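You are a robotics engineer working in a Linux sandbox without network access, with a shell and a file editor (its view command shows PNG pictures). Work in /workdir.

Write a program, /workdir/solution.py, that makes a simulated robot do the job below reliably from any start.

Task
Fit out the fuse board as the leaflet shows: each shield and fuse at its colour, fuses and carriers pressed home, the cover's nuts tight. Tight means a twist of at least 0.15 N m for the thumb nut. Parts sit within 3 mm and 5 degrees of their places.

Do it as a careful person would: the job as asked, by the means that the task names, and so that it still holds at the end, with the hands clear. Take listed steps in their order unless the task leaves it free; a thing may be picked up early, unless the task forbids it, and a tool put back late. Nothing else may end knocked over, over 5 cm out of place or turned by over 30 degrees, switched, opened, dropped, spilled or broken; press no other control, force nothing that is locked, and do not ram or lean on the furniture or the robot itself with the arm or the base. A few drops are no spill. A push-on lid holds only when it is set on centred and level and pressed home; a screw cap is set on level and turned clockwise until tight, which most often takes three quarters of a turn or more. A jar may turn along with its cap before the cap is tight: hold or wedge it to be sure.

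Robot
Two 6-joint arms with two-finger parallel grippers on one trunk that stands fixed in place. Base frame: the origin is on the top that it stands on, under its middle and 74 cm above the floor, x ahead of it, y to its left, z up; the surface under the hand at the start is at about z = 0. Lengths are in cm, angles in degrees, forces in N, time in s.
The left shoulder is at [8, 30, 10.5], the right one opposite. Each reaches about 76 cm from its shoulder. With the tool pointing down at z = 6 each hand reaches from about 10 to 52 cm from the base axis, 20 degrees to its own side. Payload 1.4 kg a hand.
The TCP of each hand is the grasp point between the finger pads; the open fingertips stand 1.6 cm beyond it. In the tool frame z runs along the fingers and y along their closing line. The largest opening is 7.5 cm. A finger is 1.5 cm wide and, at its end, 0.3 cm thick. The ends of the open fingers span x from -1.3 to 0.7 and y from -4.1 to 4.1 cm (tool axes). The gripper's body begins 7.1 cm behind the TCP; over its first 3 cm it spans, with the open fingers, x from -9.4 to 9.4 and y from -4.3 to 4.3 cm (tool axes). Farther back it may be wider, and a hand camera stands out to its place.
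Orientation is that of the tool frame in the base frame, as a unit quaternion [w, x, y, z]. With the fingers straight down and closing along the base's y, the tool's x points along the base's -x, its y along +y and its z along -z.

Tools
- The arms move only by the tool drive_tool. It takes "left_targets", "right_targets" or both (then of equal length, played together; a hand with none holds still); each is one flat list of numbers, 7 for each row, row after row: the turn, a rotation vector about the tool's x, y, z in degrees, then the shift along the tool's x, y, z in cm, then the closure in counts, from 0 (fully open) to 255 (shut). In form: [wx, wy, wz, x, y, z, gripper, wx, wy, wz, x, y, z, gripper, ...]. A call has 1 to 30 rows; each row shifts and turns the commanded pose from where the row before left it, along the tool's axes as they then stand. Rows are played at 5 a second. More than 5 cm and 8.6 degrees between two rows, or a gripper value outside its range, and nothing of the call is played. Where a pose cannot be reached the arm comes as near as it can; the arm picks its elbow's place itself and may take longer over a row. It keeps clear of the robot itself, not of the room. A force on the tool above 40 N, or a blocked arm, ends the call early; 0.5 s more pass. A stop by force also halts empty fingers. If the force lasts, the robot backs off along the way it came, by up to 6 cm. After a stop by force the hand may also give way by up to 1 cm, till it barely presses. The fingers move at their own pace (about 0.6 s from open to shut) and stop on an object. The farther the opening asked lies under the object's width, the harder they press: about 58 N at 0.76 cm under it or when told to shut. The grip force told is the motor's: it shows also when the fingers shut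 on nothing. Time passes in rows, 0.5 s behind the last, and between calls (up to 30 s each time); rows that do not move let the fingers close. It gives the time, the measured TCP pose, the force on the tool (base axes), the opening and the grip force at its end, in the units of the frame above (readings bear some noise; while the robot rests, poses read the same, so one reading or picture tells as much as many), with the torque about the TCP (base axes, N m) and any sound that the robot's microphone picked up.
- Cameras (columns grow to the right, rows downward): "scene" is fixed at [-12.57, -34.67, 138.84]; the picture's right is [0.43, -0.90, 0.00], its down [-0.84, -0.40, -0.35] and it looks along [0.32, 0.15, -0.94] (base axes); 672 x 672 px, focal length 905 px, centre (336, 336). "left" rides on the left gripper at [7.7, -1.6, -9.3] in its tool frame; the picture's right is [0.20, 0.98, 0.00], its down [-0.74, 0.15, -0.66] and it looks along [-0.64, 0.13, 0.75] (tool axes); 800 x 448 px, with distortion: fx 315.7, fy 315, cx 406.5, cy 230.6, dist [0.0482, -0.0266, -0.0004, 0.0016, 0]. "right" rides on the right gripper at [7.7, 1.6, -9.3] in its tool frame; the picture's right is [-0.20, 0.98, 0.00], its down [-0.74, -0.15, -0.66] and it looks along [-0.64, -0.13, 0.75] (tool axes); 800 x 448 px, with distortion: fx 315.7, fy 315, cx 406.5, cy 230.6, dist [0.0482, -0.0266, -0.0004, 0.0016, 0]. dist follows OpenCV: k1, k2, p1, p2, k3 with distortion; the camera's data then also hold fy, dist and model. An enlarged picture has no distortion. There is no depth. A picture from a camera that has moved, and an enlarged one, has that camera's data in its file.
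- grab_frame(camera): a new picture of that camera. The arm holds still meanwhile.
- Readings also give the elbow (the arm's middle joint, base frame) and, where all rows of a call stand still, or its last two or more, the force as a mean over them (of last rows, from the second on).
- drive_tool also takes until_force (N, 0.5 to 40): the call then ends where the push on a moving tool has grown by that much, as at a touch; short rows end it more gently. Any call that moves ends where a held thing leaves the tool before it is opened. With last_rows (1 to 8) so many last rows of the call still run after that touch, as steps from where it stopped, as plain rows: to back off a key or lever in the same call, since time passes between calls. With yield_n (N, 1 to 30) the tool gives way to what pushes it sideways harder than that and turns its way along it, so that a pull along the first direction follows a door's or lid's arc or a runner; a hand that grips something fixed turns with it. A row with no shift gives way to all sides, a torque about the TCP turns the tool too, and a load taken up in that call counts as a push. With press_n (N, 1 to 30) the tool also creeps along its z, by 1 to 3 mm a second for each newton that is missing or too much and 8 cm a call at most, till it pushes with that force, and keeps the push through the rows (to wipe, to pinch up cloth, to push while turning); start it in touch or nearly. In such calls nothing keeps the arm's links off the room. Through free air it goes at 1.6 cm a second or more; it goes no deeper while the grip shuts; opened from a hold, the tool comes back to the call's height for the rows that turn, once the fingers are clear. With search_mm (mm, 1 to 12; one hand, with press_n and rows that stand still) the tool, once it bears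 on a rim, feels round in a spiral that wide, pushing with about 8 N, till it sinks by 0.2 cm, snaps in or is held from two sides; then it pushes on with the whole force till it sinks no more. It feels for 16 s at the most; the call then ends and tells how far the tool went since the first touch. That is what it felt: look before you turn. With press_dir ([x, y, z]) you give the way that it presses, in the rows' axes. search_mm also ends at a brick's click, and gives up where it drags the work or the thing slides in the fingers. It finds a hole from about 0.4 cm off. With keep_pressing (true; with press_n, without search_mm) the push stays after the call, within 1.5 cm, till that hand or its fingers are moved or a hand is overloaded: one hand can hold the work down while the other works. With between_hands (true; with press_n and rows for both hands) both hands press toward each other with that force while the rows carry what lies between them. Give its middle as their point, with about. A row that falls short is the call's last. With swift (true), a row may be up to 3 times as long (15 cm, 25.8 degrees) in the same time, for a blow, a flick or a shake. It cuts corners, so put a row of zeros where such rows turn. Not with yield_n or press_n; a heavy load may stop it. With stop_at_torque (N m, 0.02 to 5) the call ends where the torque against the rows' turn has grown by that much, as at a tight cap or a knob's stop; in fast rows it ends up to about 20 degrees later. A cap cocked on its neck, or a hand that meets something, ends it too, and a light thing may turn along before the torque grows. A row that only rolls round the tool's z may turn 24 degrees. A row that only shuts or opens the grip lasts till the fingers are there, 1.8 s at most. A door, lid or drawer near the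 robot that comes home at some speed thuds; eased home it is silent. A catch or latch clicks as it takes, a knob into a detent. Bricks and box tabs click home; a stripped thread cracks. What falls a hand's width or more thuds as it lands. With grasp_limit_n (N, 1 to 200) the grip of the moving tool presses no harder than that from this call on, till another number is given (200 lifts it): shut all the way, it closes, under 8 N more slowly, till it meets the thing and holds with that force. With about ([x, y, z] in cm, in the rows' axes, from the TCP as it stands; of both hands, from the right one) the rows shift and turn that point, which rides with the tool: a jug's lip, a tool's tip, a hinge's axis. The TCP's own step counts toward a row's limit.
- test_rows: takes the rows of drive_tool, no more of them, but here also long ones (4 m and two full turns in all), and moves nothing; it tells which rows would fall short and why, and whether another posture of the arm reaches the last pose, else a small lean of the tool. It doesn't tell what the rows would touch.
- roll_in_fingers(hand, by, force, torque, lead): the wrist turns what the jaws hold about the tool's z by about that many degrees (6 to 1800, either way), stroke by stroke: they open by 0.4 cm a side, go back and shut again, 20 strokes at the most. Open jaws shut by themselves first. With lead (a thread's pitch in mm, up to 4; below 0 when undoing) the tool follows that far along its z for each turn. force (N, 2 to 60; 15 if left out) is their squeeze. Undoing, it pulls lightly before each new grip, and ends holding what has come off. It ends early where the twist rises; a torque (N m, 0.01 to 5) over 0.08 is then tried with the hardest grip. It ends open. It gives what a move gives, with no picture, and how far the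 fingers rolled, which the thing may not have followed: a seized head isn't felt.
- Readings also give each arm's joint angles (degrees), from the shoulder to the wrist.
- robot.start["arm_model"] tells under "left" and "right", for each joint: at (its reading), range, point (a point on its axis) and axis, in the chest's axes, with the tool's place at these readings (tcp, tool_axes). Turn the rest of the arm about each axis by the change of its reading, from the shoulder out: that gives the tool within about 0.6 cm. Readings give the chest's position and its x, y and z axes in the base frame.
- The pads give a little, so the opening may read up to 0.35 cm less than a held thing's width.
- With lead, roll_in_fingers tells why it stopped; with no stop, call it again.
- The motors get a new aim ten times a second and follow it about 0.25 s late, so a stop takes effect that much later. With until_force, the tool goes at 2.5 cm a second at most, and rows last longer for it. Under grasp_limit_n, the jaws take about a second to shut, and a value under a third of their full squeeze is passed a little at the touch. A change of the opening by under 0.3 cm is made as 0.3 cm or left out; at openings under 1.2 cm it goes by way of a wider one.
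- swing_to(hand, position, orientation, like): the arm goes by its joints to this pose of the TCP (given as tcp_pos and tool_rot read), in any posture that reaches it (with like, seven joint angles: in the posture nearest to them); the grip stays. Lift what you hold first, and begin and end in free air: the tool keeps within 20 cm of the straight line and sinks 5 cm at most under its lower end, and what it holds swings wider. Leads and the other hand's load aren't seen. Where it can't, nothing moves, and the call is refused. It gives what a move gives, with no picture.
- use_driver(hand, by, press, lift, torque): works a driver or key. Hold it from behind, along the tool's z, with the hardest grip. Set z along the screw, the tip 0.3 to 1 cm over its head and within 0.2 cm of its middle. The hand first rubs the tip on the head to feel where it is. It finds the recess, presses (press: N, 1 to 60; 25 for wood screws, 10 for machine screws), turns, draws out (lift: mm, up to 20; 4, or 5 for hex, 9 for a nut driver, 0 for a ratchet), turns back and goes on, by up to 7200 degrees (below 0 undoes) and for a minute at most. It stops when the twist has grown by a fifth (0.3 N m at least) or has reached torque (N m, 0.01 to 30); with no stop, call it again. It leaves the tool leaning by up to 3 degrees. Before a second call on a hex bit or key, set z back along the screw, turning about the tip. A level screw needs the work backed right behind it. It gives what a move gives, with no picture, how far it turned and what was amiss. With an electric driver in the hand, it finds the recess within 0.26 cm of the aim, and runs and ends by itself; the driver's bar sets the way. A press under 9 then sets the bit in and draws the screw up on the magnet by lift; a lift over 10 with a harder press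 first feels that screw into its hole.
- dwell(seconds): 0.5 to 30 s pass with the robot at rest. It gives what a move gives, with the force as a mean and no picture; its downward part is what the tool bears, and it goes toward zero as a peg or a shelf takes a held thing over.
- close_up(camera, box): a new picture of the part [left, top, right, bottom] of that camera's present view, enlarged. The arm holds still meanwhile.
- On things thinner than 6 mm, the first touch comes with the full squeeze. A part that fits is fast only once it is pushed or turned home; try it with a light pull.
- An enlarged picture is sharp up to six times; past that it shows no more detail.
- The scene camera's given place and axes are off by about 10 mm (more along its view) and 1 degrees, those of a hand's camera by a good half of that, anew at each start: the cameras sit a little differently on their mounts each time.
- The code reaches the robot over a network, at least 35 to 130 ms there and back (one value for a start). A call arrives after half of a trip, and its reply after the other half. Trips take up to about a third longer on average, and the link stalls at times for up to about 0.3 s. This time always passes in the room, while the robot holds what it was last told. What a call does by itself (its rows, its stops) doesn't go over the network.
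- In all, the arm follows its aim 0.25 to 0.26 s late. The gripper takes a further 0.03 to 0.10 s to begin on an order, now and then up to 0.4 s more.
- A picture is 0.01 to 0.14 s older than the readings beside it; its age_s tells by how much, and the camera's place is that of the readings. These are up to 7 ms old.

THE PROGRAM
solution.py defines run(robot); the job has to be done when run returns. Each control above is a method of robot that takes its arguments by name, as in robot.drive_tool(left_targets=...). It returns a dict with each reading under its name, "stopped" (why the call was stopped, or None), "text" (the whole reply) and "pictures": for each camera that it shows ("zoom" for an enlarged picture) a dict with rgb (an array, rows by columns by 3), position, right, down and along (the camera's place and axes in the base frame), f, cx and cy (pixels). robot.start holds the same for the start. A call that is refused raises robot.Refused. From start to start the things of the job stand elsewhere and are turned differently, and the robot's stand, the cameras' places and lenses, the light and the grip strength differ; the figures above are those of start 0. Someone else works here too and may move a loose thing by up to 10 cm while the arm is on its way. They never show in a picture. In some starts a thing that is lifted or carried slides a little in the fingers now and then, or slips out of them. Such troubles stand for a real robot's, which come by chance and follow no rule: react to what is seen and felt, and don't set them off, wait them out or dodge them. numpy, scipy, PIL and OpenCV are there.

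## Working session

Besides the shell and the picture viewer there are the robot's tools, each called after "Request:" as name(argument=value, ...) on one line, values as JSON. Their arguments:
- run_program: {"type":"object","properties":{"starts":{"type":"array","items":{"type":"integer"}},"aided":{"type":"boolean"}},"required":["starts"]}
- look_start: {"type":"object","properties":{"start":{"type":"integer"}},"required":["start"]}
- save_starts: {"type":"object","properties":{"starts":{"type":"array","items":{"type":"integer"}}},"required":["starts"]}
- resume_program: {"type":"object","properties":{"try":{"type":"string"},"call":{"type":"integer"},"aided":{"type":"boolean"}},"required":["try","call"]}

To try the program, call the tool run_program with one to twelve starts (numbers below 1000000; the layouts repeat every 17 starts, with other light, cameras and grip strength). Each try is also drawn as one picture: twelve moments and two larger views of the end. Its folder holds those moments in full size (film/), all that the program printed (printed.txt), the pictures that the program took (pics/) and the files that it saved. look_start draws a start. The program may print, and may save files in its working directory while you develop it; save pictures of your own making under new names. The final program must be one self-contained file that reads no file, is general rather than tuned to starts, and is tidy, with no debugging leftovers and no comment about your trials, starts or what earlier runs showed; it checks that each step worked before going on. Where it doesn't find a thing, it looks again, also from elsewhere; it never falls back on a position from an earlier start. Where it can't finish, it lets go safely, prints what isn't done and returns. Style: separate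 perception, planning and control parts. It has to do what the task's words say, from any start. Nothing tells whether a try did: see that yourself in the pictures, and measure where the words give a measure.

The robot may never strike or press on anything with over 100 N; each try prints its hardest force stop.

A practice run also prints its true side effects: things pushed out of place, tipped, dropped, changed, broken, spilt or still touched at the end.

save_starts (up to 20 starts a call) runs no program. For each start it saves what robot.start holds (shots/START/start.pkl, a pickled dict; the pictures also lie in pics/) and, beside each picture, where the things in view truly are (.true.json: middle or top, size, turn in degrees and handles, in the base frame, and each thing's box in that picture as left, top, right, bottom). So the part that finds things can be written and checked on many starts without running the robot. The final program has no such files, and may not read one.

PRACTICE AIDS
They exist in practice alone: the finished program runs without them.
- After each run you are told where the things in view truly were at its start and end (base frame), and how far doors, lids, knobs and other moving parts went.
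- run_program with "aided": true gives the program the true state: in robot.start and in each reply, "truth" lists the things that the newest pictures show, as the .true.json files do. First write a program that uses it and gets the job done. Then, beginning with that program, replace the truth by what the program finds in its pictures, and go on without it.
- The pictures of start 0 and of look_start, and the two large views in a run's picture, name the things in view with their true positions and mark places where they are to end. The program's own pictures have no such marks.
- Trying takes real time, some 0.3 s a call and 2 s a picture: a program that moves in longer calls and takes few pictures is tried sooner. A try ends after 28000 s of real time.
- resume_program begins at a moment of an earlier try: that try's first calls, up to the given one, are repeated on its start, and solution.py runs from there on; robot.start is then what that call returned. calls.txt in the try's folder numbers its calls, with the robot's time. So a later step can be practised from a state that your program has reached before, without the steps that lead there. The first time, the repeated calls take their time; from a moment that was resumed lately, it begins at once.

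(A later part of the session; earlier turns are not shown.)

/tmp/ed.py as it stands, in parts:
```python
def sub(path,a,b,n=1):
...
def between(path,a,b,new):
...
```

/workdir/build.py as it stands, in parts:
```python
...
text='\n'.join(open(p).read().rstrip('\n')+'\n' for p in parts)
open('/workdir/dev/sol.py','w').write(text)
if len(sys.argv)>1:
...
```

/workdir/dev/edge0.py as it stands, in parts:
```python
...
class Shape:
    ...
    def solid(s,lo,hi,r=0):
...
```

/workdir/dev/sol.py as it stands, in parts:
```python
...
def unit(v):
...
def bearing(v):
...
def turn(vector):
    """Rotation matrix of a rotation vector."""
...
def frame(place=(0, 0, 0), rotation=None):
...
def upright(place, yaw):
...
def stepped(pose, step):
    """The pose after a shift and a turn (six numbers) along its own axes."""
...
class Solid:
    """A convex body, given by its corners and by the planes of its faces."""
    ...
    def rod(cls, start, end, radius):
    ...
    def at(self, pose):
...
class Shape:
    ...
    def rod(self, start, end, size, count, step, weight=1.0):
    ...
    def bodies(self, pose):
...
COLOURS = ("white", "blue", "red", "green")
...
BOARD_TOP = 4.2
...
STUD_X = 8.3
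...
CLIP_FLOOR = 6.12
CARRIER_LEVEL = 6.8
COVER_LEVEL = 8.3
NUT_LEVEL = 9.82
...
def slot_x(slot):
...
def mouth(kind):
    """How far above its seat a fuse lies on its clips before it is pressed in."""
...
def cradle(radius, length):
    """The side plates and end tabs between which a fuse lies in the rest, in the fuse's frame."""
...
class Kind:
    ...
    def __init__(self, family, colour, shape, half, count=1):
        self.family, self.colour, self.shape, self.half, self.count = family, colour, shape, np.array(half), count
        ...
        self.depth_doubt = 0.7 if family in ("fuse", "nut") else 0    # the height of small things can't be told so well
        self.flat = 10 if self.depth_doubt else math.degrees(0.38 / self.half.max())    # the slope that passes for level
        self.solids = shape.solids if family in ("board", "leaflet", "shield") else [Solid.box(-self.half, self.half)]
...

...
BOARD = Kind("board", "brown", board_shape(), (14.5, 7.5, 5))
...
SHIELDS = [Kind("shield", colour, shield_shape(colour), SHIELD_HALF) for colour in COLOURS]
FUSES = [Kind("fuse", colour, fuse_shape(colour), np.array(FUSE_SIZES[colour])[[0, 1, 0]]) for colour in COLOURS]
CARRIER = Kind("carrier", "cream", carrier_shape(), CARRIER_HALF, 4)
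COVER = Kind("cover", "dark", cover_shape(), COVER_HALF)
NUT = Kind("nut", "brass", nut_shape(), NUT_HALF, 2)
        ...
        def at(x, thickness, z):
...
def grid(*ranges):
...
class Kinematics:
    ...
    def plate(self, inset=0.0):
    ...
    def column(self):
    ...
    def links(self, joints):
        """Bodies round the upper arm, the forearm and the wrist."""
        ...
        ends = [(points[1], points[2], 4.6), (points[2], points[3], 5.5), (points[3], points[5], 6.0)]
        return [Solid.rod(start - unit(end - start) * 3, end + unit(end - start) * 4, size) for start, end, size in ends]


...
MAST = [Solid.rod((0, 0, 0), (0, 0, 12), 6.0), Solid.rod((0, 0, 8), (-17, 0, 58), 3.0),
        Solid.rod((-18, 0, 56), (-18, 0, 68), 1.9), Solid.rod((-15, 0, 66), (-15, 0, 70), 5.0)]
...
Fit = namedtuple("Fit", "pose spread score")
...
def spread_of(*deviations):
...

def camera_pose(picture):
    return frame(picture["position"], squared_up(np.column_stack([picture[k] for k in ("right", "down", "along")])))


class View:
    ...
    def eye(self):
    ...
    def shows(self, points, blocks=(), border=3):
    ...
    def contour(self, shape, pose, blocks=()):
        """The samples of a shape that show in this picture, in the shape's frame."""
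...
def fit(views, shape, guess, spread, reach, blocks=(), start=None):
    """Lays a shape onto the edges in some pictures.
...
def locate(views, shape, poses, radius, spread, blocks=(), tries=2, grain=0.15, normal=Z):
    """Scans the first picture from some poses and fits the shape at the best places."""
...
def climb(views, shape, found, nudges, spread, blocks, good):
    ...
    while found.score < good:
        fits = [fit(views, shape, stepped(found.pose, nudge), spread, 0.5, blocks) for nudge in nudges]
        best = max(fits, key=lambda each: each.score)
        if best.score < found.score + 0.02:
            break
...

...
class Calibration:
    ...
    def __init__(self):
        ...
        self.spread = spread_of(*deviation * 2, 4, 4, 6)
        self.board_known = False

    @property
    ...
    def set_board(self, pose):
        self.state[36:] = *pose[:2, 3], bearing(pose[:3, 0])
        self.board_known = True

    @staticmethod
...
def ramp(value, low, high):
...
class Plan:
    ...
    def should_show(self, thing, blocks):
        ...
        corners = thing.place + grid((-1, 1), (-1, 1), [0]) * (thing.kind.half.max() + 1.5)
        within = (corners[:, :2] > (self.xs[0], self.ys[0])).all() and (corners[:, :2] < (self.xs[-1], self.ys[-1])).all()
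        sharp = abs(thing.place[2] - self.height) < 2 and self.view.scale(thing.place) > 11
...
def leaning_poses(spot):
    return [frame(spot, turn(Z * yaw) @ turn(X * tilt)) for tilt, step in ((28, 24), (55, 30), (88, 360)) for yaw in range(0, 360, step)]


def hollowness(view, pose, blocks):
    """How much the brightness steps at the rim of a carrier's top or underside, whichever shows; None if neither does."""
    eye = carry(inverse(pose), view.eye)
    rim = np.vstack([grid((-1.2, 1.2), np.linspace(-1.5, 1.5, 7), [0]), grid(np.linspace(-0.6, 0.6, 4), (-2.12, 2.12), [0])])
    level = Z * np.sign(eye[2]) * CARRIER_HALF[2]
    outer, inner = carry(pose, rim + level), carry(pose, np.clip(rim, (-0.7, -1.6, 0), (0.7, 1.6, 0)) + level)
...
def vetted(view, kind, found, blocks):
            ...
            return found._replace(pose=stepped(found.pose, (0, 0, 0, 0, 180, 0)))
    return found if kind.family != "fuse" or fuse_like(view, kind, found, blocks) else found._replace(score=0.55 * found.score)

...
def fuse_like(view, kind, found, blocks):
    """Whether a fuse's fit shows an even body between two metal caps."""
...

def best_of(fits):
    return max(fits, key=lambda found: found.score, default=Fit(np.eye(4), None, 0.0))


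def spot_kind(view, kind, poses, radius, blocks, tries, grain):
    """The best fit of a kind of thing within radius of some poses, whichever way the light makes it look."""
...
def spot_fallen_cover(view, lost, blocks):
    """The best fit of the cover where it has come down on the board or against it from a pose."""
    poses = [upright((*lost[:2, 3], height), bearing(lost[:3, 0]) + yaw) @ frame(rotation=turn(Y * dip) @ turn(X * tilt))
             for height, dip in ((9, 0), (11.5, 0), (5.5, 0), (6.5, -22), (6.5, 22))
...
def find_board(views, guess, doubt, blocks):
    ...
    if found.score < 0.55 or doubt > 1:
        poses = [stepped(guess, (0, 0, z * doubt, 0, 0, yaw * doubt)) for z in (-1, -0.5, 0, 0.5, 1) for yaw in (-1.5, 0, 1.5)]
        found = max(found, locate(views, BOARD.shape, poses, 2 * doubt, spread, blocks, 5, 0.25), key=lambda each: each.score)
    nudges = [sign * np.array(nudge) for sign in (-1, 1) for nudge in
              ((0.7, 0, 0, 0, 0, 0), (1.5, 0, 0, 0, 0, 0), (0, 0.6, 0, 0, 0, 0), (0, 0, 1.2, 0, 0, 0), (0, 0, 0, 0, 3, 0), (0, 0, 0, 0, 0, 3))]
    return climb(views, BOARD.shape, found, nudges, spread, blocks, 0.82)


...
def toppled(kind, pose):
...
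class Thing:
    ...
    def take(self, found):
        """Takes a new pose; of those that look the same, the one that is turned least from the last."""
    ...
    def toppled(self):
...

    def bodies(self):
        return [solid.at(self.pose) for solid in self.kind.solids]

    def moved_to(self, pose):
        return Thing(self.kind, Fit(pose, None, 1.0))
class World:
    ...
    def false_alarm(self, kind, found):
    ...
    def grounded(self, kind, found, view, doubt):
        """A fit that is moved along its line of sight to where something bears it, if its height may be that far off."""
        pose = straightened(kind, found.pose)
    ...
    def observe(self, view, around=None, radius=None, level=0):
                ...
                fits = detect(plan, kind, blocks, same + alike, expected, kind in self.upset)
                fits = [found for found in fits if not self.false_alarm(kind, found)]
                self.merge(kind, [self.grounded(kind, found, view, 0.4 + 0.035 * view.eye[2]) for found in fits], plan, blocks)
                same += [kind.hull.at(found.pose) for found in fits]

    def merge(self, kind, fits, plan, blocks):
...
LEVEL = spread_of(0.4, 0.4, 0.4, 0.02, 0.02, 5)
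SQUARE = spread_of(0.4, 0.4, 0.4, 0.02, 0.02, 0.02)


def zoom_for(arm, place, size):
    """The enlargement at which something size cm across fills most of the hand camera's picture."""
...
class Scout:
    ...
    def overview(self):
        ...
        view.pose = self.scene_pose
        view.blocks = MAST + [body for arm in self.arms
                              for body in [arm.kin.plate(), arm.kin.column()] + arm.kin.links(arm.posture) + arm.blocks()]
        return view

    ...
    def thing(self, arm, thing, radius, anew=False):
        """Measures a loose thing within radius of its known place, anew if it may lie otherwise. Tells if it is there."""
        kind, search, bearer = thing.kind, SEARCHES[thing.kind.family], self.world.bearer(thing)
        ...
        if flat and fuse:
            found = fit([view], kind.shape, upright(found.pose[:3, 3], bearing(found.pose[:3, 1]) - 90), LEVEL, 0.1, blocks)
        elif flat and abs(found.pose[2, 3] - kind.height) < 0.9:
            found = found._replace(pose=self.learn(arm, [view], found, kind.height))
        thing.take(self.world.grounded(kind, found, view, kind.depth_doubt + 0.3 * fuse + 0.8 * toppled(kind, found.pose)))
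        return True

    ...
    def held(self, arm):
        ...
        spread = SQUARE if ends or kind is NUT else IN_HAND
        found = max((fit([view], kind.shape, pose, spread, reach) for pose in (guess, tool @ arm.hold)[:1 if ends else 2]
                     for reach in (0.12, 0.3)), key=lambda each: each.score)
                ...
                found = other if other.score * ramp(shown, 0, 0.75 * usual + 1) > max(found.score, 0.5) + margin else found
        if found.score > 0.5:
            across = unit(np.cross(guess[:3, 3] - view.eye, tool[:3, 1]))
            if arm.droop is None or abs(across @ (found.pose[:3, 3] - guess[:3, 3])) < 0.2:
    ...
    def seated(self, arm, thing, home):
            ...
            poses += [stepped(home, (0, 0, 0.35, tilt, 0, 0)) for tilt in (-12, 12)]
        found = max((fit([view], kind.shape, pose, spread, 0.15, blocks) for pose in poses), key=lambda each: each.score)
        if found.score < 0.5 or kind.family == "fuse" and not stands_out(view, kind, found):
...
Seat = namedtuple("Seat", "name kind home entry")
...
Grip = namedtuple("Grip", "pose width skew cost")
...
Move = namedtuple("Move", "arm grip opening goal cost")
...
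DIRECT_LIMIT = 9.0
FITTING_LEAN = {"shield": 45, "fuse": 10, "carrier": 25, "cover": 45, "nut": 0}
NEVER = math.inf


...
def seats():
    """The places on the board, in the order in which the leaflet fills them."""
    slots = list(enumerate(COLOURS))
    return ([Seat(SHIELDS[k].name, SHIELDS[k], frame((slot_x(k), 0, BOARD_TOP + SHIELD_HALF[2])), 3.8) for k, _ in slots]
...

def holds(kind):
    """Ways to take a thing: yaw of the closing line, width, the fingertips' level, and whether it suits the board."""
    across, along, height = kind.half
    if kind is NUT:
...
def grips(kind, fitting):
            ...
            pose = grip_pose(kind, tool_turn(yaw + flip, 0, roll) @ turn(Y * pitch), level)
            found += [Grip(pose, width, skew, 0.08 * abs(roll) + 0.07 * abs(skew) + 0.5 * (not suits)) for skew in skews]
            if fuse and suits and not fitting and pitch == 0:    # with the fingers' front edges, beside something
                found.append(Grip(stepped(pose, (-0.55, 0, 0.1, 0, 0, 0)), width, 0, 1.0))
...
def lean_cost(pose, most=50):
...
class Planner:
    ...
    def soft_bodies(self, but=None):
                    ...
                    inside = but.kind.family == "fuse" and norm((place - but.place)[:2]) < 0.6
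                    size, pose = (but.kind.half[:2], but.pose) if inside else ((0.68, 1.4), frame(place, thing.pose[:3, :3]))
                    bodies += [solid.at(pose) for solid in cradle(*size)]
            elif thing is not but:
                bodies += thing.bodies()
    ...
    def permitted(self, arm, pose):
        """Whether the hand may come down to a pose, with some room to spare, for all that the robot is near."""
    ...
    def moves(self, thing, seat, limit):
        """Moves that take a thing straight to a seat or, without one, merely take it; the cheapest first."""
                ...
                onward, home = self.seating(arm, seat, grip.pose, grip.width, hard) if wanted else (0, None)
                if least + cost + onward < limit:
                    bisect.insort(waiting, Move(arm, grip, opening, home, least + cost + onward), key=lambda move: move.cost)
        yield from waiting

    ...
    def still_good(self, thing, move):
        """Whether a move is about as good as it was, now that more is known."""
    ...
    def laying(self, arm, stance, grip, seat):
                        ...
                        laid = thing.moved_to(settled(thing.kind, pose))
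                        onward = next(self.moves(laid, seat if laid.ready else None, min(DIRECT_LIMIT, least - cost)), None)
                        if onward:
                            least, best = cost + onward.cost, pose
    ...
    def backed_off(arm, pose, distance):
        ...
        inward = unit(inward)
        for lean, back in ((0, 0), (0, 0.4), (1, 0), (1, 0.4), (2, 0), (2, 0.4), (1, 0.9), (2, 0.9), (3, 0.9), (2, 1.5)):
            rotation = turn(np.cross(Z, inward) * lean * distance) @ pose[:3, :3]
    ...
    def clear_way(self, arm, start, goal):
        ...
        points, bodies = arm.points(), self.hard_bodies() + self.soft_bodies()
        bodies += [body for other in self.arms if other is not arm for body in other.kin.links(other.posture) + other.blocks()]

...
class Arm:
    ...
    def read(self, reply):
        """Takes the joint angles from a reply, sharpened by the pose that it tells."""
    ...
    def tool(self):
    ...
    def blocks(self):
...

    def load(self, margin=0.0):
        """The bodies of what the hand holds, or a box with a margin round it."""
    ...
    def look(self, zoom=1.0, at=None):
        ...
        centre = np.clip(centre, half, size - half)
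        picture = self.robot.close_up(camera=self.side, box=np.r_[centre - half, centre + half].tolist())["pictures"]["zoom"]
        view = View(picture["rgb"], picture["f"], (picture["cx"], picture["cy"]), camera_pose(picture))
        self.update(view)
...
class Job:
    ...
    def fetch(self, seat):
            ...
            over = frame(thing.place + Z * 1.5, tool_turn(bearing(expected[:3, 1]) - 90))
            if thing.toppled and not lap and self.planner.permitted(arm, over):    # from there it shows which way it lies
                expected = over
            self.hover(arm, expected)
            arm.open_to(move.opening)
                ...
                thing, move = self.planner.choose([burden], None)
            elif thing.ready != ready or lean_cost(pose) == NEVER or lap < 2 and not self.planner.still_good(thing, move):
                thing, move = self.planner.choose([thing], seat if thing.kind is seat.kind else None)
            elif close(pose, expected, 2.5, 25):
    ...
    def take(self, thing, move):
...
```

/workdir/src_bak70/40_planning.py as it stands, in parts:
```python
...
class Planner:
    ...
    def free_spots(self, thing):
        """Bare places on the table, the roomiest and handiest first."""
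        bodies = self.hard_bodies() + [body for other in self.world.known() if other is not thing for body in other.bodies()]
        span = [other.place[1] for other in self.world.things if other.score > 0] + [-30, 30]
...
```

```bash
cd /workdir && python3 - <<'E'
import sys; sys.path.insert(0,'/workdir/dev')
from ed import *
sub('src/32_calibration.py',"        self.board_known = False\n","")
sub('src/32_calibration.py',"        self.board_known = True\n","")
sub('src/22_things.py',"    # the slope that passes for level","    # passes for level")
sub('src/24_kinematics.py',"""        return [Solid.rod(start - unit(end - start) * 3, end + unit(end - start) * 4, size) for start, end, size in ends]""",
"""        return [Solid.rod(start - unit(end - start) * 3, end + unit(end - start) * 4, size)
                for start, end, size in ends]""")
f='src/34_detect.py'
sub(f,"""        within = (corners[:, :2] > (self.xs[0], self.ys[0])).all() and (corners[:, :2] < (self.xs[-1], self.ys[-1])).all()""",
"""        within = ((corners[:, :2] > (self.xs[0], self.ys[0])) & (corners[:, :2] < (self.xs[-1], self.ys[-1]))).all()""")
sub(f,"""turn(X * tilt)) for tilt, step in ((28, 24), (55, 30), (88, 360)) for yaw in range(0, 360, step)]""","""turn(X * tilt))
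            for tilt, step in ((28, 24), (55, 30), (88, 360)) for yaw in range(0, 360, step)]""")
sub(f,'''"""How much the brightness steps at the rim of a carrier's top or underside, whichever shows; None if neither does."""''','''"""How much the brightness steps at the rim of a carrier's top or underside; None if neither shows."""''')
sub(f,"""np.linspace(-1.5, 1.5, 7), [0]), grid(""","""np.linspace(-1.5, 1.5, 7), [0]),
                     grid(""")
sub(f,"""    return found if kind.family != "fuse" or fuse_like(view, kind, found, blocks) else found._replace(score=0.55 * found.score)""",
"""    if kind.family == "fuse" and not fuse_like(view, kind, found, blocks):
        return found._replace(score=0.55 * found.score)
    return found""")
sub(f,"""    poses = [upright((*lost[:2, 3], height), bearing(lost[:3, 0]) + yaw) @ frame(rotation=turn(Y * dip) @ turn(X * tilt))""",
"""    poses = [frame((*lost[:2, 3], height), turn(Z * (bearing(lost[:3, 0]) + yaw)) @ turn(Y * dip) @ turn(X * tilt))""")
sub(f,"""0, 0, yaw * doubt)) for z in (-1, -0.5, 0, 0.5, 1) for yaw in (-1.5, 0, 1.5)]
        found = max(found, locate(views, BOARD.shape, poses, 2 * doubt, spread, blocks, 5, 0.25), key=lambda each: each.score)
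    nudges = [sign * np.array(nudge) for sign in (-1, 1) for nudge in
              ((0.7, 0, 0, 0, 0, 0), (1.5, 0, 0, 0, 0, 0), (0, 0.6, 0, 0, 0, 0), (0, 0, 1.2, 0, 0, 0), (0, 0, 0, 0, 3, 0), (0, 0, 0, 0, 0, 3))]
""","""0, 0, yaw * doubt))
                 for z in (-1, -0.5, 0, 0.5, 1) for yaw in (-1.5, 0, 1.5)]
        found = best_of([found, locate(views, BOARD.shape, poses, 2 * doubt, spread, blocks, 5, 0.25)])
    nudges = [np.eye(6)[axis] * size * sign for sign in (-1, 1)
              for axis, size in ((0, 0.7), (0, 1.5), (1, 0.6), (2, 1.2), (4, 3), (5, 3))]
""")
sub(f,'''def best_of(fits):
    return max(fits, key=lambda found: found.score, default=Fit(np.eye(4), None, 0.0))


''','')
f='src/30_vision.py'
sub(f,'''def camera_pose(picture):''','''def best_of(fits):
    return max(fits, key=lambda found: found.score, default=Fit(np.eye(4), None, 0.0))


def camera_pose(picture):''')
sub(f,'''        fits = [fit(views, shape, stepped(found.pose, nudge), spread, 0.5, blocks) for nudge in nudges]
        best = max(fits, key=lambda each: each.score)
''','''        best = best_of(fit(views, shape, stepped(found.pose, nudge), spread, 0.5, blocks) for nudge in nudges)
''')
f='src/36_world.py'
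sub(f,'''"""A fit that is moved along its line of sight to where something bears it, if its height may be that far off."""''','''"""A fit, moved along its line of sight to where something bears it, if that is within doubt."""''')
sub(f,'''                fits = [found for found in fits if not self.false_alarm(kind, found)]
                self.merge(kind, [self.grounded(kind, found, view, 0.4 + 0.035 * view.eye[2]) for found in fits], plan, blocks)
''','''                fits = [found for found in fits if not self.false_alarm(kind, found)]
                doubt = 0.4 + 0.035 * view.eye[2]
                self.merge(kind, [self.grounded(kind, found, view, doubt) for found in fits], plan, blocks)
''')
f='src/38_scout.py'
sub(f,'''        view.blocks = MAST + [body for arm in self.arms
                              for body in [arm.kin.plate(), arm.kin.column()] + arm.kin.links(arm.posture) + arm.blocks()]
''','''        view.blocks = MAST + [body for arm in self.arms for body in [arm.kin.plate(), arm.kin.column()] + arm.bodies()]
''')
sub(f,'''"""Measures a loose thing within radius of its known place, anew if it may lie otherwise. Tells if it is there."""''','''"""Measures a loose thing within radius of its place, anew if it may lie otherwise. Tells if it is there."""''')
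sub(f,'''            found = fit([view], kind.shape, upright(found.pose[:3, 3], bearing(found.pose[:3, 1]) - 90), LEVEL, 0.1, blocks)
''','''            lying = upright(found.pose[:3, 3], bearing(found.pose[:3, 1]) - 90)
            found = fit([view], kind.shape, lying, LEVEL, 0.1, blocks)
''')
sub(f,'''        thing.take(self.world.grounded(kind, found, view, kind.depth_doubt + 0.3 * fuse + 0.8 * toppled(kind, found.pose)))
''','''        doubt = kind.depth_doubt + 0.3 * fuse + 0.8 * toppled(kind, found.pose)
        thing.take(self.world.grounded(kind, found, view, doubt))
''')
between(f,'''        found = max((fit([view], kind.shape, pose, spread, reach) for pose in (guess''','''        if found.score > 0.5:
            across''','''        found = best_of(fit([view], kind.shape, pose, spread, reach)
                        for pose in (guess, tool @ arm.hold)[:1 if ends else 2] for reach in (0.12, 0.3))
        for angles, margin in SWIVELS[:1 if ends else None]:
            if found.score < 0.78:
                poses = [tool @ frame(hold[:3, 3], turn(Y * angle) @ hold[:3, :3]) for angle in angles]
                other = locate([view], kind.shape, poses, 1.6, spread, (), len(poses), 0.08, tool[:3, 1])
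                shown, usual = (len(view.contour(kind.shape, pose).index) for pose in (other.pose, guess))
                if other.score * ramp(shown, 0, 0.75 * usual + 1) > max(found.score, 0.5) + margin:
                    found = other
''')
sub(f,'''SQUARE = spread_of(0.4, 0.4, 0.4, 0.02, 0.02, 0.02)
''','''SQUARE = spread_of(0.4, 0.4, 0.4, 0.02, 0.02, 0.02)
# Angles by which a thing may have turned between the pads, and how much better its fit has to be to believe that.
SWIVELS = (([0], 0.08), ((-16, -8, 8, 16), 0.1), ((-45, -35, -25, 25, 35, 45), 0.2))
''')
sub(f,'''found = max((fit([view], kind.shape, pose, spread, 0.15, blocks) for pose in poses), key=lambda each: each.score)''','''found = best_of(fit([view], kind.shape, pose, spread, 0.15, blocks) for pose in poses)''')
f='src/40_planning.py'
between(f,'''    slots = list(enumerate(COLOURS))''','''

def holds(kind)''','''    shields, fuses, carriers = [], [], []
    for slot, (shield, fuse) in enumerate(zip(SHIELDS, FUSES)):
        x = slot_x(slot)
        shields.append(Seat(shield.name, shield, frame((x, 0, BOARD_TOP + shield.height)), 3.8))
        fuses.append(Seat(fuse.name, fuse, frame((x, 0, CLIP_FLOOR + fuse.height)), mouth(fuse) + 1.0))
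        carriers.append(Seat(fuse.colour + " carrier", CARRIER, frame((x, 0, CARRIER_LEVEL)), 3.3))
    studs = (("left", -STUD_X), ("right", STUD_X))
    nuts = [Seat(side + " nut", NUT, frame((x, 0, NUT_LEVEL)), 1.9) for side, x in studs]
    return shields + fuses + carriers + [Seat("cover", COVER, frame((0, 0, COVER_LEVEL)), 5.4)] + nuts
''')
sub(f,'''            found += [Grip(pose, width, skew, 0.08 * abs(roll) + 0.07 * abs(skew) + 0.5 * (not suits)) for skew in skews]
''','''            cost = 0.08 * abs(roll) + 0.5 * (not suits)
            found += [Grip(pose, width, skew, cost + 0.07 * abs(skew)) for skew in skews]
''')
sub(f,'''                    size, pose = (but.kind.half[:2], but.pose) if inside else ((0.68, 1.4), frame(place, thing.pose[:3, :3]))
                    bodies += [solid.at(pose) for solid in cradle(*size)]
''','''                    pose = but.pose if inside else frame(place, thing.pose[:3, :3])
                    bodies += [solid.at(pose) for solid in cradle(*but.kind.half[:2] if inside else (0.68, 1.4))]
''')
sub(f,'''                if least + cost + onward < limit:
                    bisect.insort(waiting, Move(arm, grip, opening, home, least + cost + onward), key=lambda move: move.cost)
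''','''                move = Move(arm, grip, opening, home, least + cost + onward)
                if move.cost < limit:
                    bisect.insort(waiting, move, key=lambda each: each.cost)
''')
sub(f,'''                        onward = next(self.moves(laid, seat if laid.ready else None, min(DIRECT_LIMIT, least - cost)), None)
''','''                        limit = min(DIRECT_LIMIT, least - cost)
                        onward = next(self.moves(laid, seat if laid.ready else None, limit), None)
''')
sub(f,'''        for lean, back in ((0, 0), (0, 0.4), (1, 0), (1, 0.4), (2, 0), (2, 0.4), (1, 0.9), (2, 0.9), (3, 0.9), (2, 1.5)):''','''        for lean, back in RETREATS:''')
sub(f,'''NEVER = math.inf
''','''# Degrees of lean and cm toward the arm's foot, for each cm upward, with which a hand may back off from a pose.
RETREATS = ((0, 0), (0, 0.4), (1, 0), (1, 0.4), (2, 0), (2, 0.4), (1, 0.9), (2, 0.9), (3, 0.9), (2, 1.5))
NEVER = math.inf
''')
sub(f,'''for body in other.kin.links(other.posture) + other.blocks()]''','''for body in other.bodies()]''')
f='src/50_control.py'
sub(f,'''    def load(self, margin=0.0):''','''    def bodies(self):
        return self.kin.links(self.posture) + self.blocks()

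    def load(self, margin=0.0):''')
sub(f,'''        picture = self.robot.close_up(camera=self.side, box=np.r_[centre - half, centre + half].tolist())["pictures"]["zoom"]
''','''        box = np.r_[centre - half, centre + half].tolist()
        picture = self.robot.close_up(camera=self.side, box=box)["pictures"]["zoom"]
''')
f='src/60_job.py'
sub(f,'''            if thing.toppled and not lap and self.planner.permitted(arm, over):    # from there it shows which way it lies
                expected = over
''','''            if thing.toppled and not lap and self.planner.permitted(arm, over):
                expected = over    # from there it shows which way it lies
''')
sub(f,'''            elif thing.ready != ready or lean_cost(pose) == NEVER or lap < 2 and not self.planner.still_good(thing, move):
''','''            elif (thing.ready != ready or lean_cost(pose) == NEVER
                  or lap < 2 and not self.planner.still_good(thing, move)):
''')
E
python3 build.py e_full; python3 lint.py v; python3 - <<'E'
import sys; sys.path.insert(0,'/workdir/dev')
import sol, importlib.util, glob
old={}; exec('\n'.join(open(p).read() for p in sorted(glob.glob('/workdir/src_bak73/*.py'))),old)
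for a,b in zip(sol.seats(),old['seats']()): assert a.name==b.name and a.kind.name==b.kind.name and abs(a.home-b.home).max()<1e-9 and a.entry==b.entry
print('ok',len(sol.seats()))
E
rm -rf runs/0[0-5]*/pics runs/06*/pics; df -h /workdir | tail -1
```

```text
unused: ['start_fuse', 'start_carrier', 'run', 'start_cover', 'start_shield', 'start_nut']
long lines: []
ok 15
/dev/vda        252G   23G   59G  28% /
```

Request:
run_program(starts=[149,150,151,152,153,154,156,157], aided=true)

```text
start 149: the program ran to its end; ended at 2197 s after 1652 calls; force stops 0; side effects: none; picture: runs/074_start149/film.png
truly, at the start (base frame, cm): white fuse shield middle [34.3, -2.3, 0.5], turned 114.0 degrees; blue fuse shield middle [38.8, -13.6, 0.5], turned -92.0 degrees; red fuse shield middle [44.2, 5.6, 0.5], turned -83.0 degrees; green fuse shield middle [43.0, -3.3, 0.5], turned 97.0 degrees; fuse cover middle [34.9, -62.8, 2.6], turned -91.0 degrees; white cartridge fuse middle [41.7, -8.2, 0.3], turned 40.0 degrees; blue cartridge fuse middle [11.5, -7.9, 0.5], turned 126.0 degrees; red cartridge fuse middle [21.2, 8.4, 0.6], turned 73.0 degrees; green cartridge fuse middle [31.4, -8.0, 0.8], turned -23.0 degrees; fuse carrier middle [12.4, -43.4, 1.6], turned -162.0 degrees; fuse carrier middle [17.8, -54.8, 1.6], turned -13.0 degrees; fuse carrier middle [24.3, -58.7, 1.6], turned -12.0 degrees; fuse carrier middle [26.5, -73.0, 1.6], turned 113.0 degrees; thumb nut middle [33.1, 22.3, 0.7], turned 140.0 degrees; thumb nut middle [18.4, 13.0, 0.7], turned 28.0 degrees; fuse board leaflet middle [58.6, -38.3, 13.3], turned -107.0 degrees
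truly, at the end (base frame, cm): red fuse shield middle [32.5, -31.7, 4.7], turned -90.0 degrees; green fuse shield middle [32.6, -35.1, 4.7], turned -90.0 degrees; fuse cover middle [32.4, -30.0, 8.3], turned -90.0 degrees; fuse carrier middle [32.5, -35.1, 6.8], turned -90.0 degrees; fuse carrier middle [32.5, -24.9, 6.8], turned -90.0 degrees; fuse carrier middle [32.5, -28.3, 6.8], turned -90.0 degrees; fuse carrier middle [32.5, -31.7, 6.8], turned 90.0 degrees; thumb nut middle [32.5, -38.3, 9.8], turned -150.0 degrees; thumb nut middle [32.5, -21.7, 9.8], turned 125.0 degrees
2 setbacks; [1652] !! The fuse board is fitted out.

start 150: the program ran to its end; ended at 2206 s after 1829 calls; force stops 0; side effects: none; picture: runs/074_start150/film.png
truly, at the start (base frame, cm): white fuse shield middle [46.3, 39.1, 0.5], turned -109.0 degrees; blue fuse shield middle [31.6, 36.7, 0.5], turned -91.0 degrees; red fuse shield middle [44.8, 50.9, 0.5], turned -143.0 degrees; green fuse shield middle [36.6, 48.1, 0.5], turned -74.0 degrees; fuse cover middle [40.2, -10.0, 2.6], turned 96.0 degrees; white cartridge fuse middle [34.8, 48.6, 1.3], turned 3.0 degrees; blue cartridge fuse middle [21.9, 28.2, 0.5], turned 79.0 degrees; red cartridge fuse middle [44.4, 40.0, 1.6], turned 22.0 degrees; green cartridge fuse middle [22.6, 48.3, 1.5], turned -65.0 degrees; fuse carrier middle [19.5, 9.7, 1.6], turned -38.0 degrees; fuse carrier middle [9.4, -2.7, 1.6], turned -165.0 degrees; fuse carrier middle [19.7, -11.1, 1.6], turned -78.0 degrees; fuse carrier middle [21.0, -23.3, 1.6], turned 39.0 degrees; thumb nut middle [17.1, 56.0, 0.7], turned -157.0 degrees; thumb nut middle [9.8, 48.5, 0.7], turned 105.0 degrees; fuse rest middle [26.1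, 49.1, 1.2], turned -76.0 degrees
truly, at the end (base frame, cm): white fuse shield middle [32.6, 25.2, 4.7], turned 90.0 degrees; blue fuse shield middle [32.6, 21.8, 4.7], turned -90.0 degrees; red fuse shield middle [32.6, 18.2, 4.7], turned 90.0 degrees; green fuse shield middle [32.5, 15.0, 4.7], turned 90.0 degrees; fuse cover middle [32.6, 19.9, 8.3], turned 90.0 degrees; white cartridge fuse middle [32.5, 25.1, 6.5], turned -90.0 degrees; green cartridge fuse middle [32.5, 14.9, 7.0], turned 90.0 degrees; fuse carrier middle [32.5, 25.1, 6.8], turned 90.0 degrees; fuse carrier middle [32.5, 18.3, 6.8], turned -90.0 degrees; fuse carrier middle [32.5, 21.7, 6.8], turned -90.0 degrees; fuse carrier middle [32.5, 14.9, 6.8], turned -90.0 degrees; thumb nut middle [32.5, 28.3, 9.8], turned 69.0 degrees; thumb nut middle [32.5, 11.7, 9.8], turned 115.0 degrees; fuse rest middle [26.1, 49.1, 1.2], turned -76.0 degrees
2 setbacks; [1829] !! The fuse board is fitted out.

start 151: the program ran to its end; ended at 2225 s after 1802 calls; force stops 0; side effects: none; picture: runs/074_start151/film.png
truly, at the start (base frame, cm): white fuse shield middle [44.7, 56.2, 0.5], turned -86.0 degrees; blue fuse shield middle [48.4, 41.3, 0.5], turned -132.0 degrees; red fuse shield middle [49.8, 74.4, 0.5], turned -4.0 degrees; green fuse shield middle [36.2, 59.1, 0.5], turned -58.0 degrees; fuse cover middle [47.4, 1.8, 2.6], turned 128.0 degrees; white cartridge fuse middle [34.6, 57.0, 1.3], turned -137.0 degrees; blue cartridge fuse middle [37.9, 47.4, 0.5], turned 126.0 degrees; red cartridge fuse middle [20.7, 64.8, 0.6], turned -124.0 degrees; green cartridge fuse middle [25.3, 53.1, 0.8], turned -166.0 degrees; fuse carrier middle [14.0, 25.0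, 1.6], turned 38.0 degrees; fuse carrier middle [17.1, 7.2, 1.6], turned -135.0 degrees; fuse carrier middle [32.8, 4.9, 1.6], turned -126.0 degrees; fuse carrier middle [10.1, 3.3, 1.6], turned 28.0 degrees; thumb nut middle [37.8, 67.4, 0.7], turned -38.0 degrees; thumb nut middle [12.6, 59.8, 0.7], turned -70.0 degrees; fuse rest middle [21.0, 53.9, 1.2], turned -71.0 degrees
truly, at the end (base frame, cm): white fuse shield middle [32.5, 35.1, 4.7], turned 90.0 degrees; red fuse shield middle [32.6, 28.3, 4.7], turned 90.0 degrees; green fuse shield middle [32.5, 24.8, 4.7], turned 90.0 degrees; fuse cover middle [32.5, 30.1, 8.3], turned 89.0 degrees; white cartridge fuse middle [32.5, 35.1, 6.5], turned 90.0 degrees; red cartridge fuse middle [32.5, 28.3, 6.8], turned 90.0 degrees; green cartridge fuse middle [32.4, 24.9, 7.0], turned 90.0 degrees; fuse carrier middle [32.5, 24.9, 6.8], turned -90.0 degrees; fuse carrier middle [32.5, 35.1, 6.8], turned -90.0 degrees; fuse carrier middle [32.5, 28.3, 6.8], turned 90.0 degrees; fuse carrier middle [32.5, 31.7, 6.8], turned -90.0 degrees; thumb nut middle [32.5, 21.7, 9.8], turned 64.0 degrees; thumb nut middle [32.5, 38.3, 9.8], turned 168.0 degrees; fuse rest middle [20.9, 53.9, 1.2], turned -72.0 degrees
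1 setbacks; [1802] !! The fuse board is fitted out.

start 152: the program ran to its end; ended at 2148 s after 1623 calls; force stops 0; side effects: none; picture: runs/074_start152/film.png
truly, at the start (base frame, cm): white fuse shield middle [51.6, 3.0, 0.5], turned 85.0 degrees; blue fuse shield middle [37.9, -13.6, 0.5], turned -110.0 degrees; red fuse shield middle [36.1, 13.2, 0.5], turned -10.0 degrees; green fuse shield middle [38.1, -3.8, 0.5], turned -77.0 degrees; fuse cover middle [55.1, -55.4, 2.6], turned -18.0 degrees; white cartridge fuse middle [30.8, 0.4, 0.3], turned 161.0 degrees; blue cartridge fuse middle [17.0, -20.5, 0.5], turned -32.0 degrees; red cartridge fuse middle [13.7, -0.2, 0.6], turned -37.0 degrees; green cartridge fuse middle [32.1, -1.9, 0.8], turned -22.0 degrees; fuse carrier middle [11.8, -46.1, 1.6], turned 88.0 degrees; fuse carrier middle [34.6, -53.8, 1.6], turned 104.0 degrees; fuse carrier middle [41.4, -53.2, 1.6], turned -18.0 degrees; fuse carrier middle [8.0, -59.8, 1.6], turned -144.0 degrees; thumb nut middle [38.7, 20.2, 0.7], turned 167.0 degrees; thumb nut middle [16.6, 15.2, 0.7], turned 16.0 degrees; fuse board leaflet middle [52.9, -23.2, 13.3], turned -89.0 degrees
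truly, at the end (base frame, cm): white fuse shield middle [32.5, -24.9, 4.7], turned -90.0 degrees; blue fuse shield middle [32.5, -28.3, 4.7], turned 90.0 degrees; red fuse shield middle [32.5, -31.7, 4.7], turned 90.0 degrees; green fuse shield middle [32.6, -35.1, 4.7], turned 90.0 degrees; fuse cover middle [32.5, -29.9, 8.3], turned 90.0 degrees; fuse carrier middle [32.5, -31.7, 6.8], turned 90.0 degrees; fuse carrier middle [32.5, -24.9, 6.8], turned -90.0 degrees; fuse carrier middle [32.5, -35.1, 6.8], turned -90.0 degrees; fuse carrier middle [32.5, -28.3, 6.8], turned -89.0 degrees; thumb nut middle [32.5, -38.3, 9.8], turned 56.0 degrees; thumb nut middle [32.5, -21.7, 9.8], turned -63.0 degrees
2 setbacks; [1623] !! The fuse board is fitted out.

start 153: the program ran to its end; ended at 2282 s after 1709 calls; force stops 0; side effects: none; picture: runs/074_start153/film.png
truly, at the start (base frame, cm): white fuse shield middle [58.0, 8.9, 0.5], turned -147.0 degrees; blue fuse shield middle [41.4, 16.0, 0.5], turned 178.0 degrees; red fuse shield middle [39.6, 28.8, 0.5], turned -10.0 degrees; green fuse shield middle [46.2, 7.9, 0.5], turned -134.0 degrees; fuse cover middle [37.6, -43.1, 2.6], turned -67.0 degrees; white cartridge fuse middle [36.3, 10.3, 0.3], turned -61.0 degrees; blue cartridge fuse middle [23.4, 13.6, 0.5], turned 46.0 degrees; red cartridge fuse middle [13.7, 6.6, 1.9], turned -72.0 degrees; green cartridge fuse middle [15.9, -0.3, 2.1], turned -72.0 degrees; fuse carrier middle [16.3, -21.5, 1.6], turned -162.0 degrees; fuse carrier middle [22.5, -35.8, 1.6], turned -54.0 degrees; fuse carrier middle [21.8, -42.5, 1.6], turned 97.0 degrees; fuse carrier middle [20.1, -49.6, 1.6], turned -111.0 degrees; thumb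 nut middle [18.5, 25.1, 0.7], turned 136.0 degrees; thumb nut middle [11.6, 23.8, 0.7], turned -113.0 degrees; fuse board leaflet middle [61.1, -21.4, 13.3], turned -80.0 degrees
truly, at the end (base frame, cm): white fuse shield middle [32.4, -5.0, 4.7], turned -90.0 degrees; blue fuse shield middle [32.4, -8.3, 4.7], turned 91.0 degrees; red fuse shield middle [32.6, -11.7, 4.7], turned -90.0 degrees; green fuse shield middle [32.4, -15.1, 4.7], turned -90.0 degrees; fuse cover middle [32.5, -10.1, 8.3], turned -90.0 degrees; fuse carrier middle [32.5, -15.1, 6.8], turned 90.0 degrees; fuse carrier middle [32.5, -11.7, 6.8], turned 90.0 degrees; fuse carrier middle [32.5, -8.3, 6.8], turned -90.0 degrees; fuse carrier middle [32.5, -4.9, 6.8], turned 90.0 degrees; thumb nut middle [32.5, -1.7, 9.8], turned 15.0 degrees; thumb nut middle [32.5, -18.3, 9.8], turned -94.0 degrees
1 setbacks; [1709] !! The fuse board is fitted out.

start 154: the program ran to its end; ended at 2221 s after 1643 calls; force stops 0; side effects: none; picture: runs/074_start154/film.png
truly, at the start (base frame, cm): white fuse shield middle [42.6, 10.2, 0.5], turned -86.0 degrees; blue fuse shield middle [34.9, -2.0, 0.5], turned 43.0 degrees; red fuse shield middle [50.5, 12.5, 0.5], turned -61.0 degrees; green fuse shield middle [33.3, 6.9, 0.5], turned -78.0 degrees; fuse cover middle [46.2, -58.4, 2.6], turned 81.0 degrees; white cartridge fuse middle [41.5, 3.0, 0.3], turned -107.0 degrees; blue cartridge fuse middle [13.8, -1.8, 0.5], turned 152.0 degrees; red cartridge fuse middle [34.3, 15.0, 0.6], turned -24.0 degrees; green cartridge fuse middle [17.9, 7.2, 0.8], turned 84.0 degrees; fuse carrier middle [19.4, -34.0, 1.6], turned -138.0 degrees; fuse carrier middle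 [22.1, -51.1, 1.6], turned 168.0 degrees; fuse carrier middle [29.5, -49.5, 1.6], turned -128.0 degrees; fuse carrier middle [14.8, -59.7, 1.6], turned -39.0 degrees; thumb nut middle [42.1, 26.5, 0.7], turned 63.0 degrees; thumb nut middle [10.6, 14.1, 0.7], turned 119.0 degrees; fuse board leaflet middle [62.6, -23.6, 13.3], turned -80.0 degrees
truly, at the end (base frame, cm): white fuse shield middle [32.5, -14.8, 4.7], turned -90.0 degrees; red fuse shield middle [32.4, -21.8, 4.7], turned -90.0 degrees; green fuse shield middle [32.5, -25.1, 4.7], turned -90.0 degrees; fuse cover middle [32.6, -20.0, 8.3], turned 90.0 degrees; fuse carrier middle [32.5, -18.3, 6.8], turned 90.0 degrees; fuse carrier middle [32.5, -21.7, 6.8], turned 90.0 degrees; fuse carrier middle [32.5, -14.9, 6.8], turned -90.0 degrees; fuse carrier middle [32.5, -25.1, 6.8], turned -90.0 degrees; thumb nut middle [32.5, -28.3, 9.8], turned 79.0 degrees; thumb nut middle [32.5, -11.7, 9.8], turned -143.0 degrees
0 setbacks; [1643] !! The fuse board is fitted out.

start 156: the program ran to its end; ended at 1835 s after 1368 calls; force stops 0; side effects: none; picture: runs/074_start156/film.png
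truly, at the start (base frame, cm): white fuse shield middle [36.1, 4.4, 0.5], turned -103.0 degrees; blue fuse shield middle [46.7, -24.5, 0.5], turned -31.0 degrees; red fuse shield middle [54.0, 5.6, 0.5], turned -73.0 degrees; green fuse shield middle [40.1, -3.1, 0.5], turned -84.0 degrees; fuse cover middle [50.6, -55.1, 2.6], turned 85.0 degrees; white cartridge fuse middle [42.5, -9.6, 0.3], turned -49.0 degrees; blue cartridge fuse middle [38.7, -13.5, 0.5], turned -50.0 degrees; red cartridge fuse middle [19.8, -1.7, 1.9], turned -122.0 degrees; green cartridge fuse middle [34.8, -9.3, 0.8], turned 110.0 degrees; fuse carrier middle [15.2, -43.6, 1.6], turned -43.0 degrees; fuse carrier middle [7.2, -48.7, 1.6], turned -27.0 degrees; fuse carrier middle [11.3, -62.0, 1.6], turned 99.0 degrees; fuse carrier middle [29.6, -59.8, 1.6], turned -138.0 degrees; thumb nut middle [26.9, 15.0, 0.7], turned -173.0 degrees; thumb nut middle [31.3, 11.9, 0.7], turned -40.0 degrees; fuse board leaflet middle [62.0, -21.9, 13.3], turned -88.0 degrees
truly, at the end (base frame, cm): white fuse shield middle [32.5, -25.0, 4.7], turned 90.0 degrees; blue fuse shield middle [32.5, -28.3, 4.7], turned -90.0 degrees; red fuse shield middle [32.5, -31.8, 4.7], turned -90.0 degrees; green fuse shield middle [32.4, -35.1, 4.7], turned 90.0 degrees; fuse cover middle [32.6, -29.9, 8.3], turned 90.0 degrees; fuse carrier middle [32.5, -35.1, 6.8], turned 90.0 degrees; fuse carrier middle [32.5, -31.7, 6.8], turned -90.0 degrees; fuse carrier middle [32.5, -28.3, 6.8], turned 90.0 degrees; fuse carrier middle [32.5, -24.9, 6.8], turned 90.0 degrees; thumb nut middle [32.5, -38.3, 9.8], turned -103.0 degrees; thumb nut middle [32.5, -21.7, 9.8], turned -96.0 degrees
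0 setbacks; [1368] !! The fuse board is fitted out.

start 157: the program ran to its end; ended at 2083 s after 1570 calls; force stops 0; side effects: none; picture: runs/074_start157/film.png
truly, at the start (base frame, cm): white fuse shield middle [37.0, 20.0, 0.5], turned -86.0 degrees; blue fuse shield middle [46.9, 3.4, 0.5], turned 11.0 degrees; green fuse shield middle [45.8, 18.0, 0.5], turned 103.0 degrees; fuse cover middle [47.8, -39.5, 2.6], turned -6.0 degrees; white cartridge fuse middle [39.0, 8.6, 0.3], turned -123.0 degrees; blue cartridge fuse middle [20.9, 2.3, 0.5], turned 51.0 degrees; red cartridge fuse middle [46.0, 24.5, 0.6], turned 113.0 degrees; green cartridge fuse middle [31.8, 13.0, 0.8], turned 140.0 degrees; fuse carrier middle [38.8, -31.3, 1.6], turned -80.0 degrees; fuse carrier middle [16.1, -31.2, 1.6], turned -117.0 degrees; fuse carrier middle [28.1, -36.3, 1.6], turned 92.0 degrees; fuse carrier middle [36.2, -51.1, 1.6], turned -69.0 degrees; thumb nut middle [36.0, 37.7, 0.7], turned -173.0 degrees; thumb nut middle [14.9, 28.1, 0.7], turned 17.0 degrees; fuse rest middle [26.0, 15.0, 1.2], turned -90.0 degrees; fuse board leaflet middle [62.8, -2.1, 13.3], turned -98.0 degrees
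truly, at the end (base frame, cm): white fuse shield middle [32.6, -4.8, 4.7], turned -90.0 degrees; blue fuse shield middle [32.6, -8.3, 4.7], turned -90.0 degrees; red fuse shield middle [32.5, -11.7, 4.7], turned 90.0 degrees; green fuse shield middle [32.5, -15.0, 4.7], turned 90.0 degrees; fuse cover middle [32.6, -10.1, 8.3], turned 90.0 degrees; white cartridge fuse middle [32.5, -4.9, 6.5], turned -90.0 degrees; red cartridge fuse middle [32.5, -11.7, 6.8], turned -90.0 degrees; fuse carrier middle [32.5, -11.7, 6.8], turned -90.0 degrees; fuse carrier middle [32.5, -15.1, 6.8], turned -90.0 degrees; fuse carrier middle [32.5, -8.3, 6.8], turned 90.0 degrees; fuse carrier middle [32.5, -4.9, 6.8], turned 90.0 degrees; thumb nut middle [32.5, -1.7, 9.8], turned 177.0 degrees; thumb nut middle [32.5, -18.3, 9.8], turned 57.0 degrees; fuse rest middle [26.0, 15.0, 1.2], turned -90.0 degrees
1 setbacks; [1570] !! The fuse board is fitted out.
```

```bash
cd /workdir; cp -r src src_bak74; grep '!!' runs/074*/log.txt | grep -v "fitted out" | cut -c6-150; cat > dev/chk.py <<'E'
import sys,re,glob,ast
for d in sorted(glob.glob('/workdir/runs/%s*'%sys.argv[1])):
    L=open(d+'/log.txt').read().split('\n'); last=None; out=[]; tw=[]
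    for l in L:
        if '>> seated' in l: last=l
        if ' tighten ' in l and l.endswith('True'): tw.append(max(float(x) for x in re.findall(r'-?\d\.\d+',l[l.index('->'):])))
        if 'checkpoint' in l and 'fuse' in l:
            t=ast.literal_eval(last[last.index('[(['):]) if '[([' in last else None
            out.append('%.1f/%s'%(t[0][0][2],t[0][2]) if t else '?')
    print(d[-8:],out,tw,[l for l in L if 'real' in l][-1:])
E
python3 dev/chk.py 074
```

```text
074_start149/log.txt:[384] !! Trying again: the fingers didn't get hold of the blue fuse
074_start149/log.txt:[410] !! Trying again: the fingers didn't get hold of the blue fuse
074_start150/log.txt:[101] !! Trying again: the white shield has gone
074_start150/log.txt:[1331] !! Trying again: the carrier won't go on
074_start151/log.txt:[851] !! Trying again: the carrier isn't where it was
074_start152/log.txt:[133] !! Trying again: the left arm didn't get where it was sent
074_start152/log.txt:[164] !! Trying again: the board doesn't show where it should
074_start153/log.txt:[68] !! Trying again: the fingers didn't get hold of the white shield
074_start157/log.txt:[118] !! Trying again: the blue shield has gone
start149 ['6.5/2', '6.7/127', '6.8/2', '7.0/1'] [0.37, 0.4] ['[1652] real 1368']
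start150 ['6.5/2', '6.7/2', '6.8/2', '7.0/0'] [0.38, 0.36] ['[1829] real 1350']
start151 ['6.5/3', '6.7/1', '6.8/2', '7.0/1'] [0.4, 0.37] ['[1802] real 1346']
start152 ['6.6/115', '6.7/2', '6.8/2', '7.0/129'] [0.39, 0.36] ['[1623] real 1290']
start153 ['6.4/5', '6.7/24', '6.8/1', '7.0/1'] [0.39, 0.36] ['[1709] real 1359']
start154 ['6.5/2', '6.7/24', '6.8/2', '7.0/0'] [0.37, 0.39] ['[1643] real 1303']
start156 ['6.5/2', '6.7/2', '6.8/1', '7.0/1'] [0.4, 0.41] ['[1368] real 1110']
start157 ['6.5/3', '6.7/0', '6.8/2', '7.0/4'] [0.46, 0.37] ['[1570] real 1202']
```

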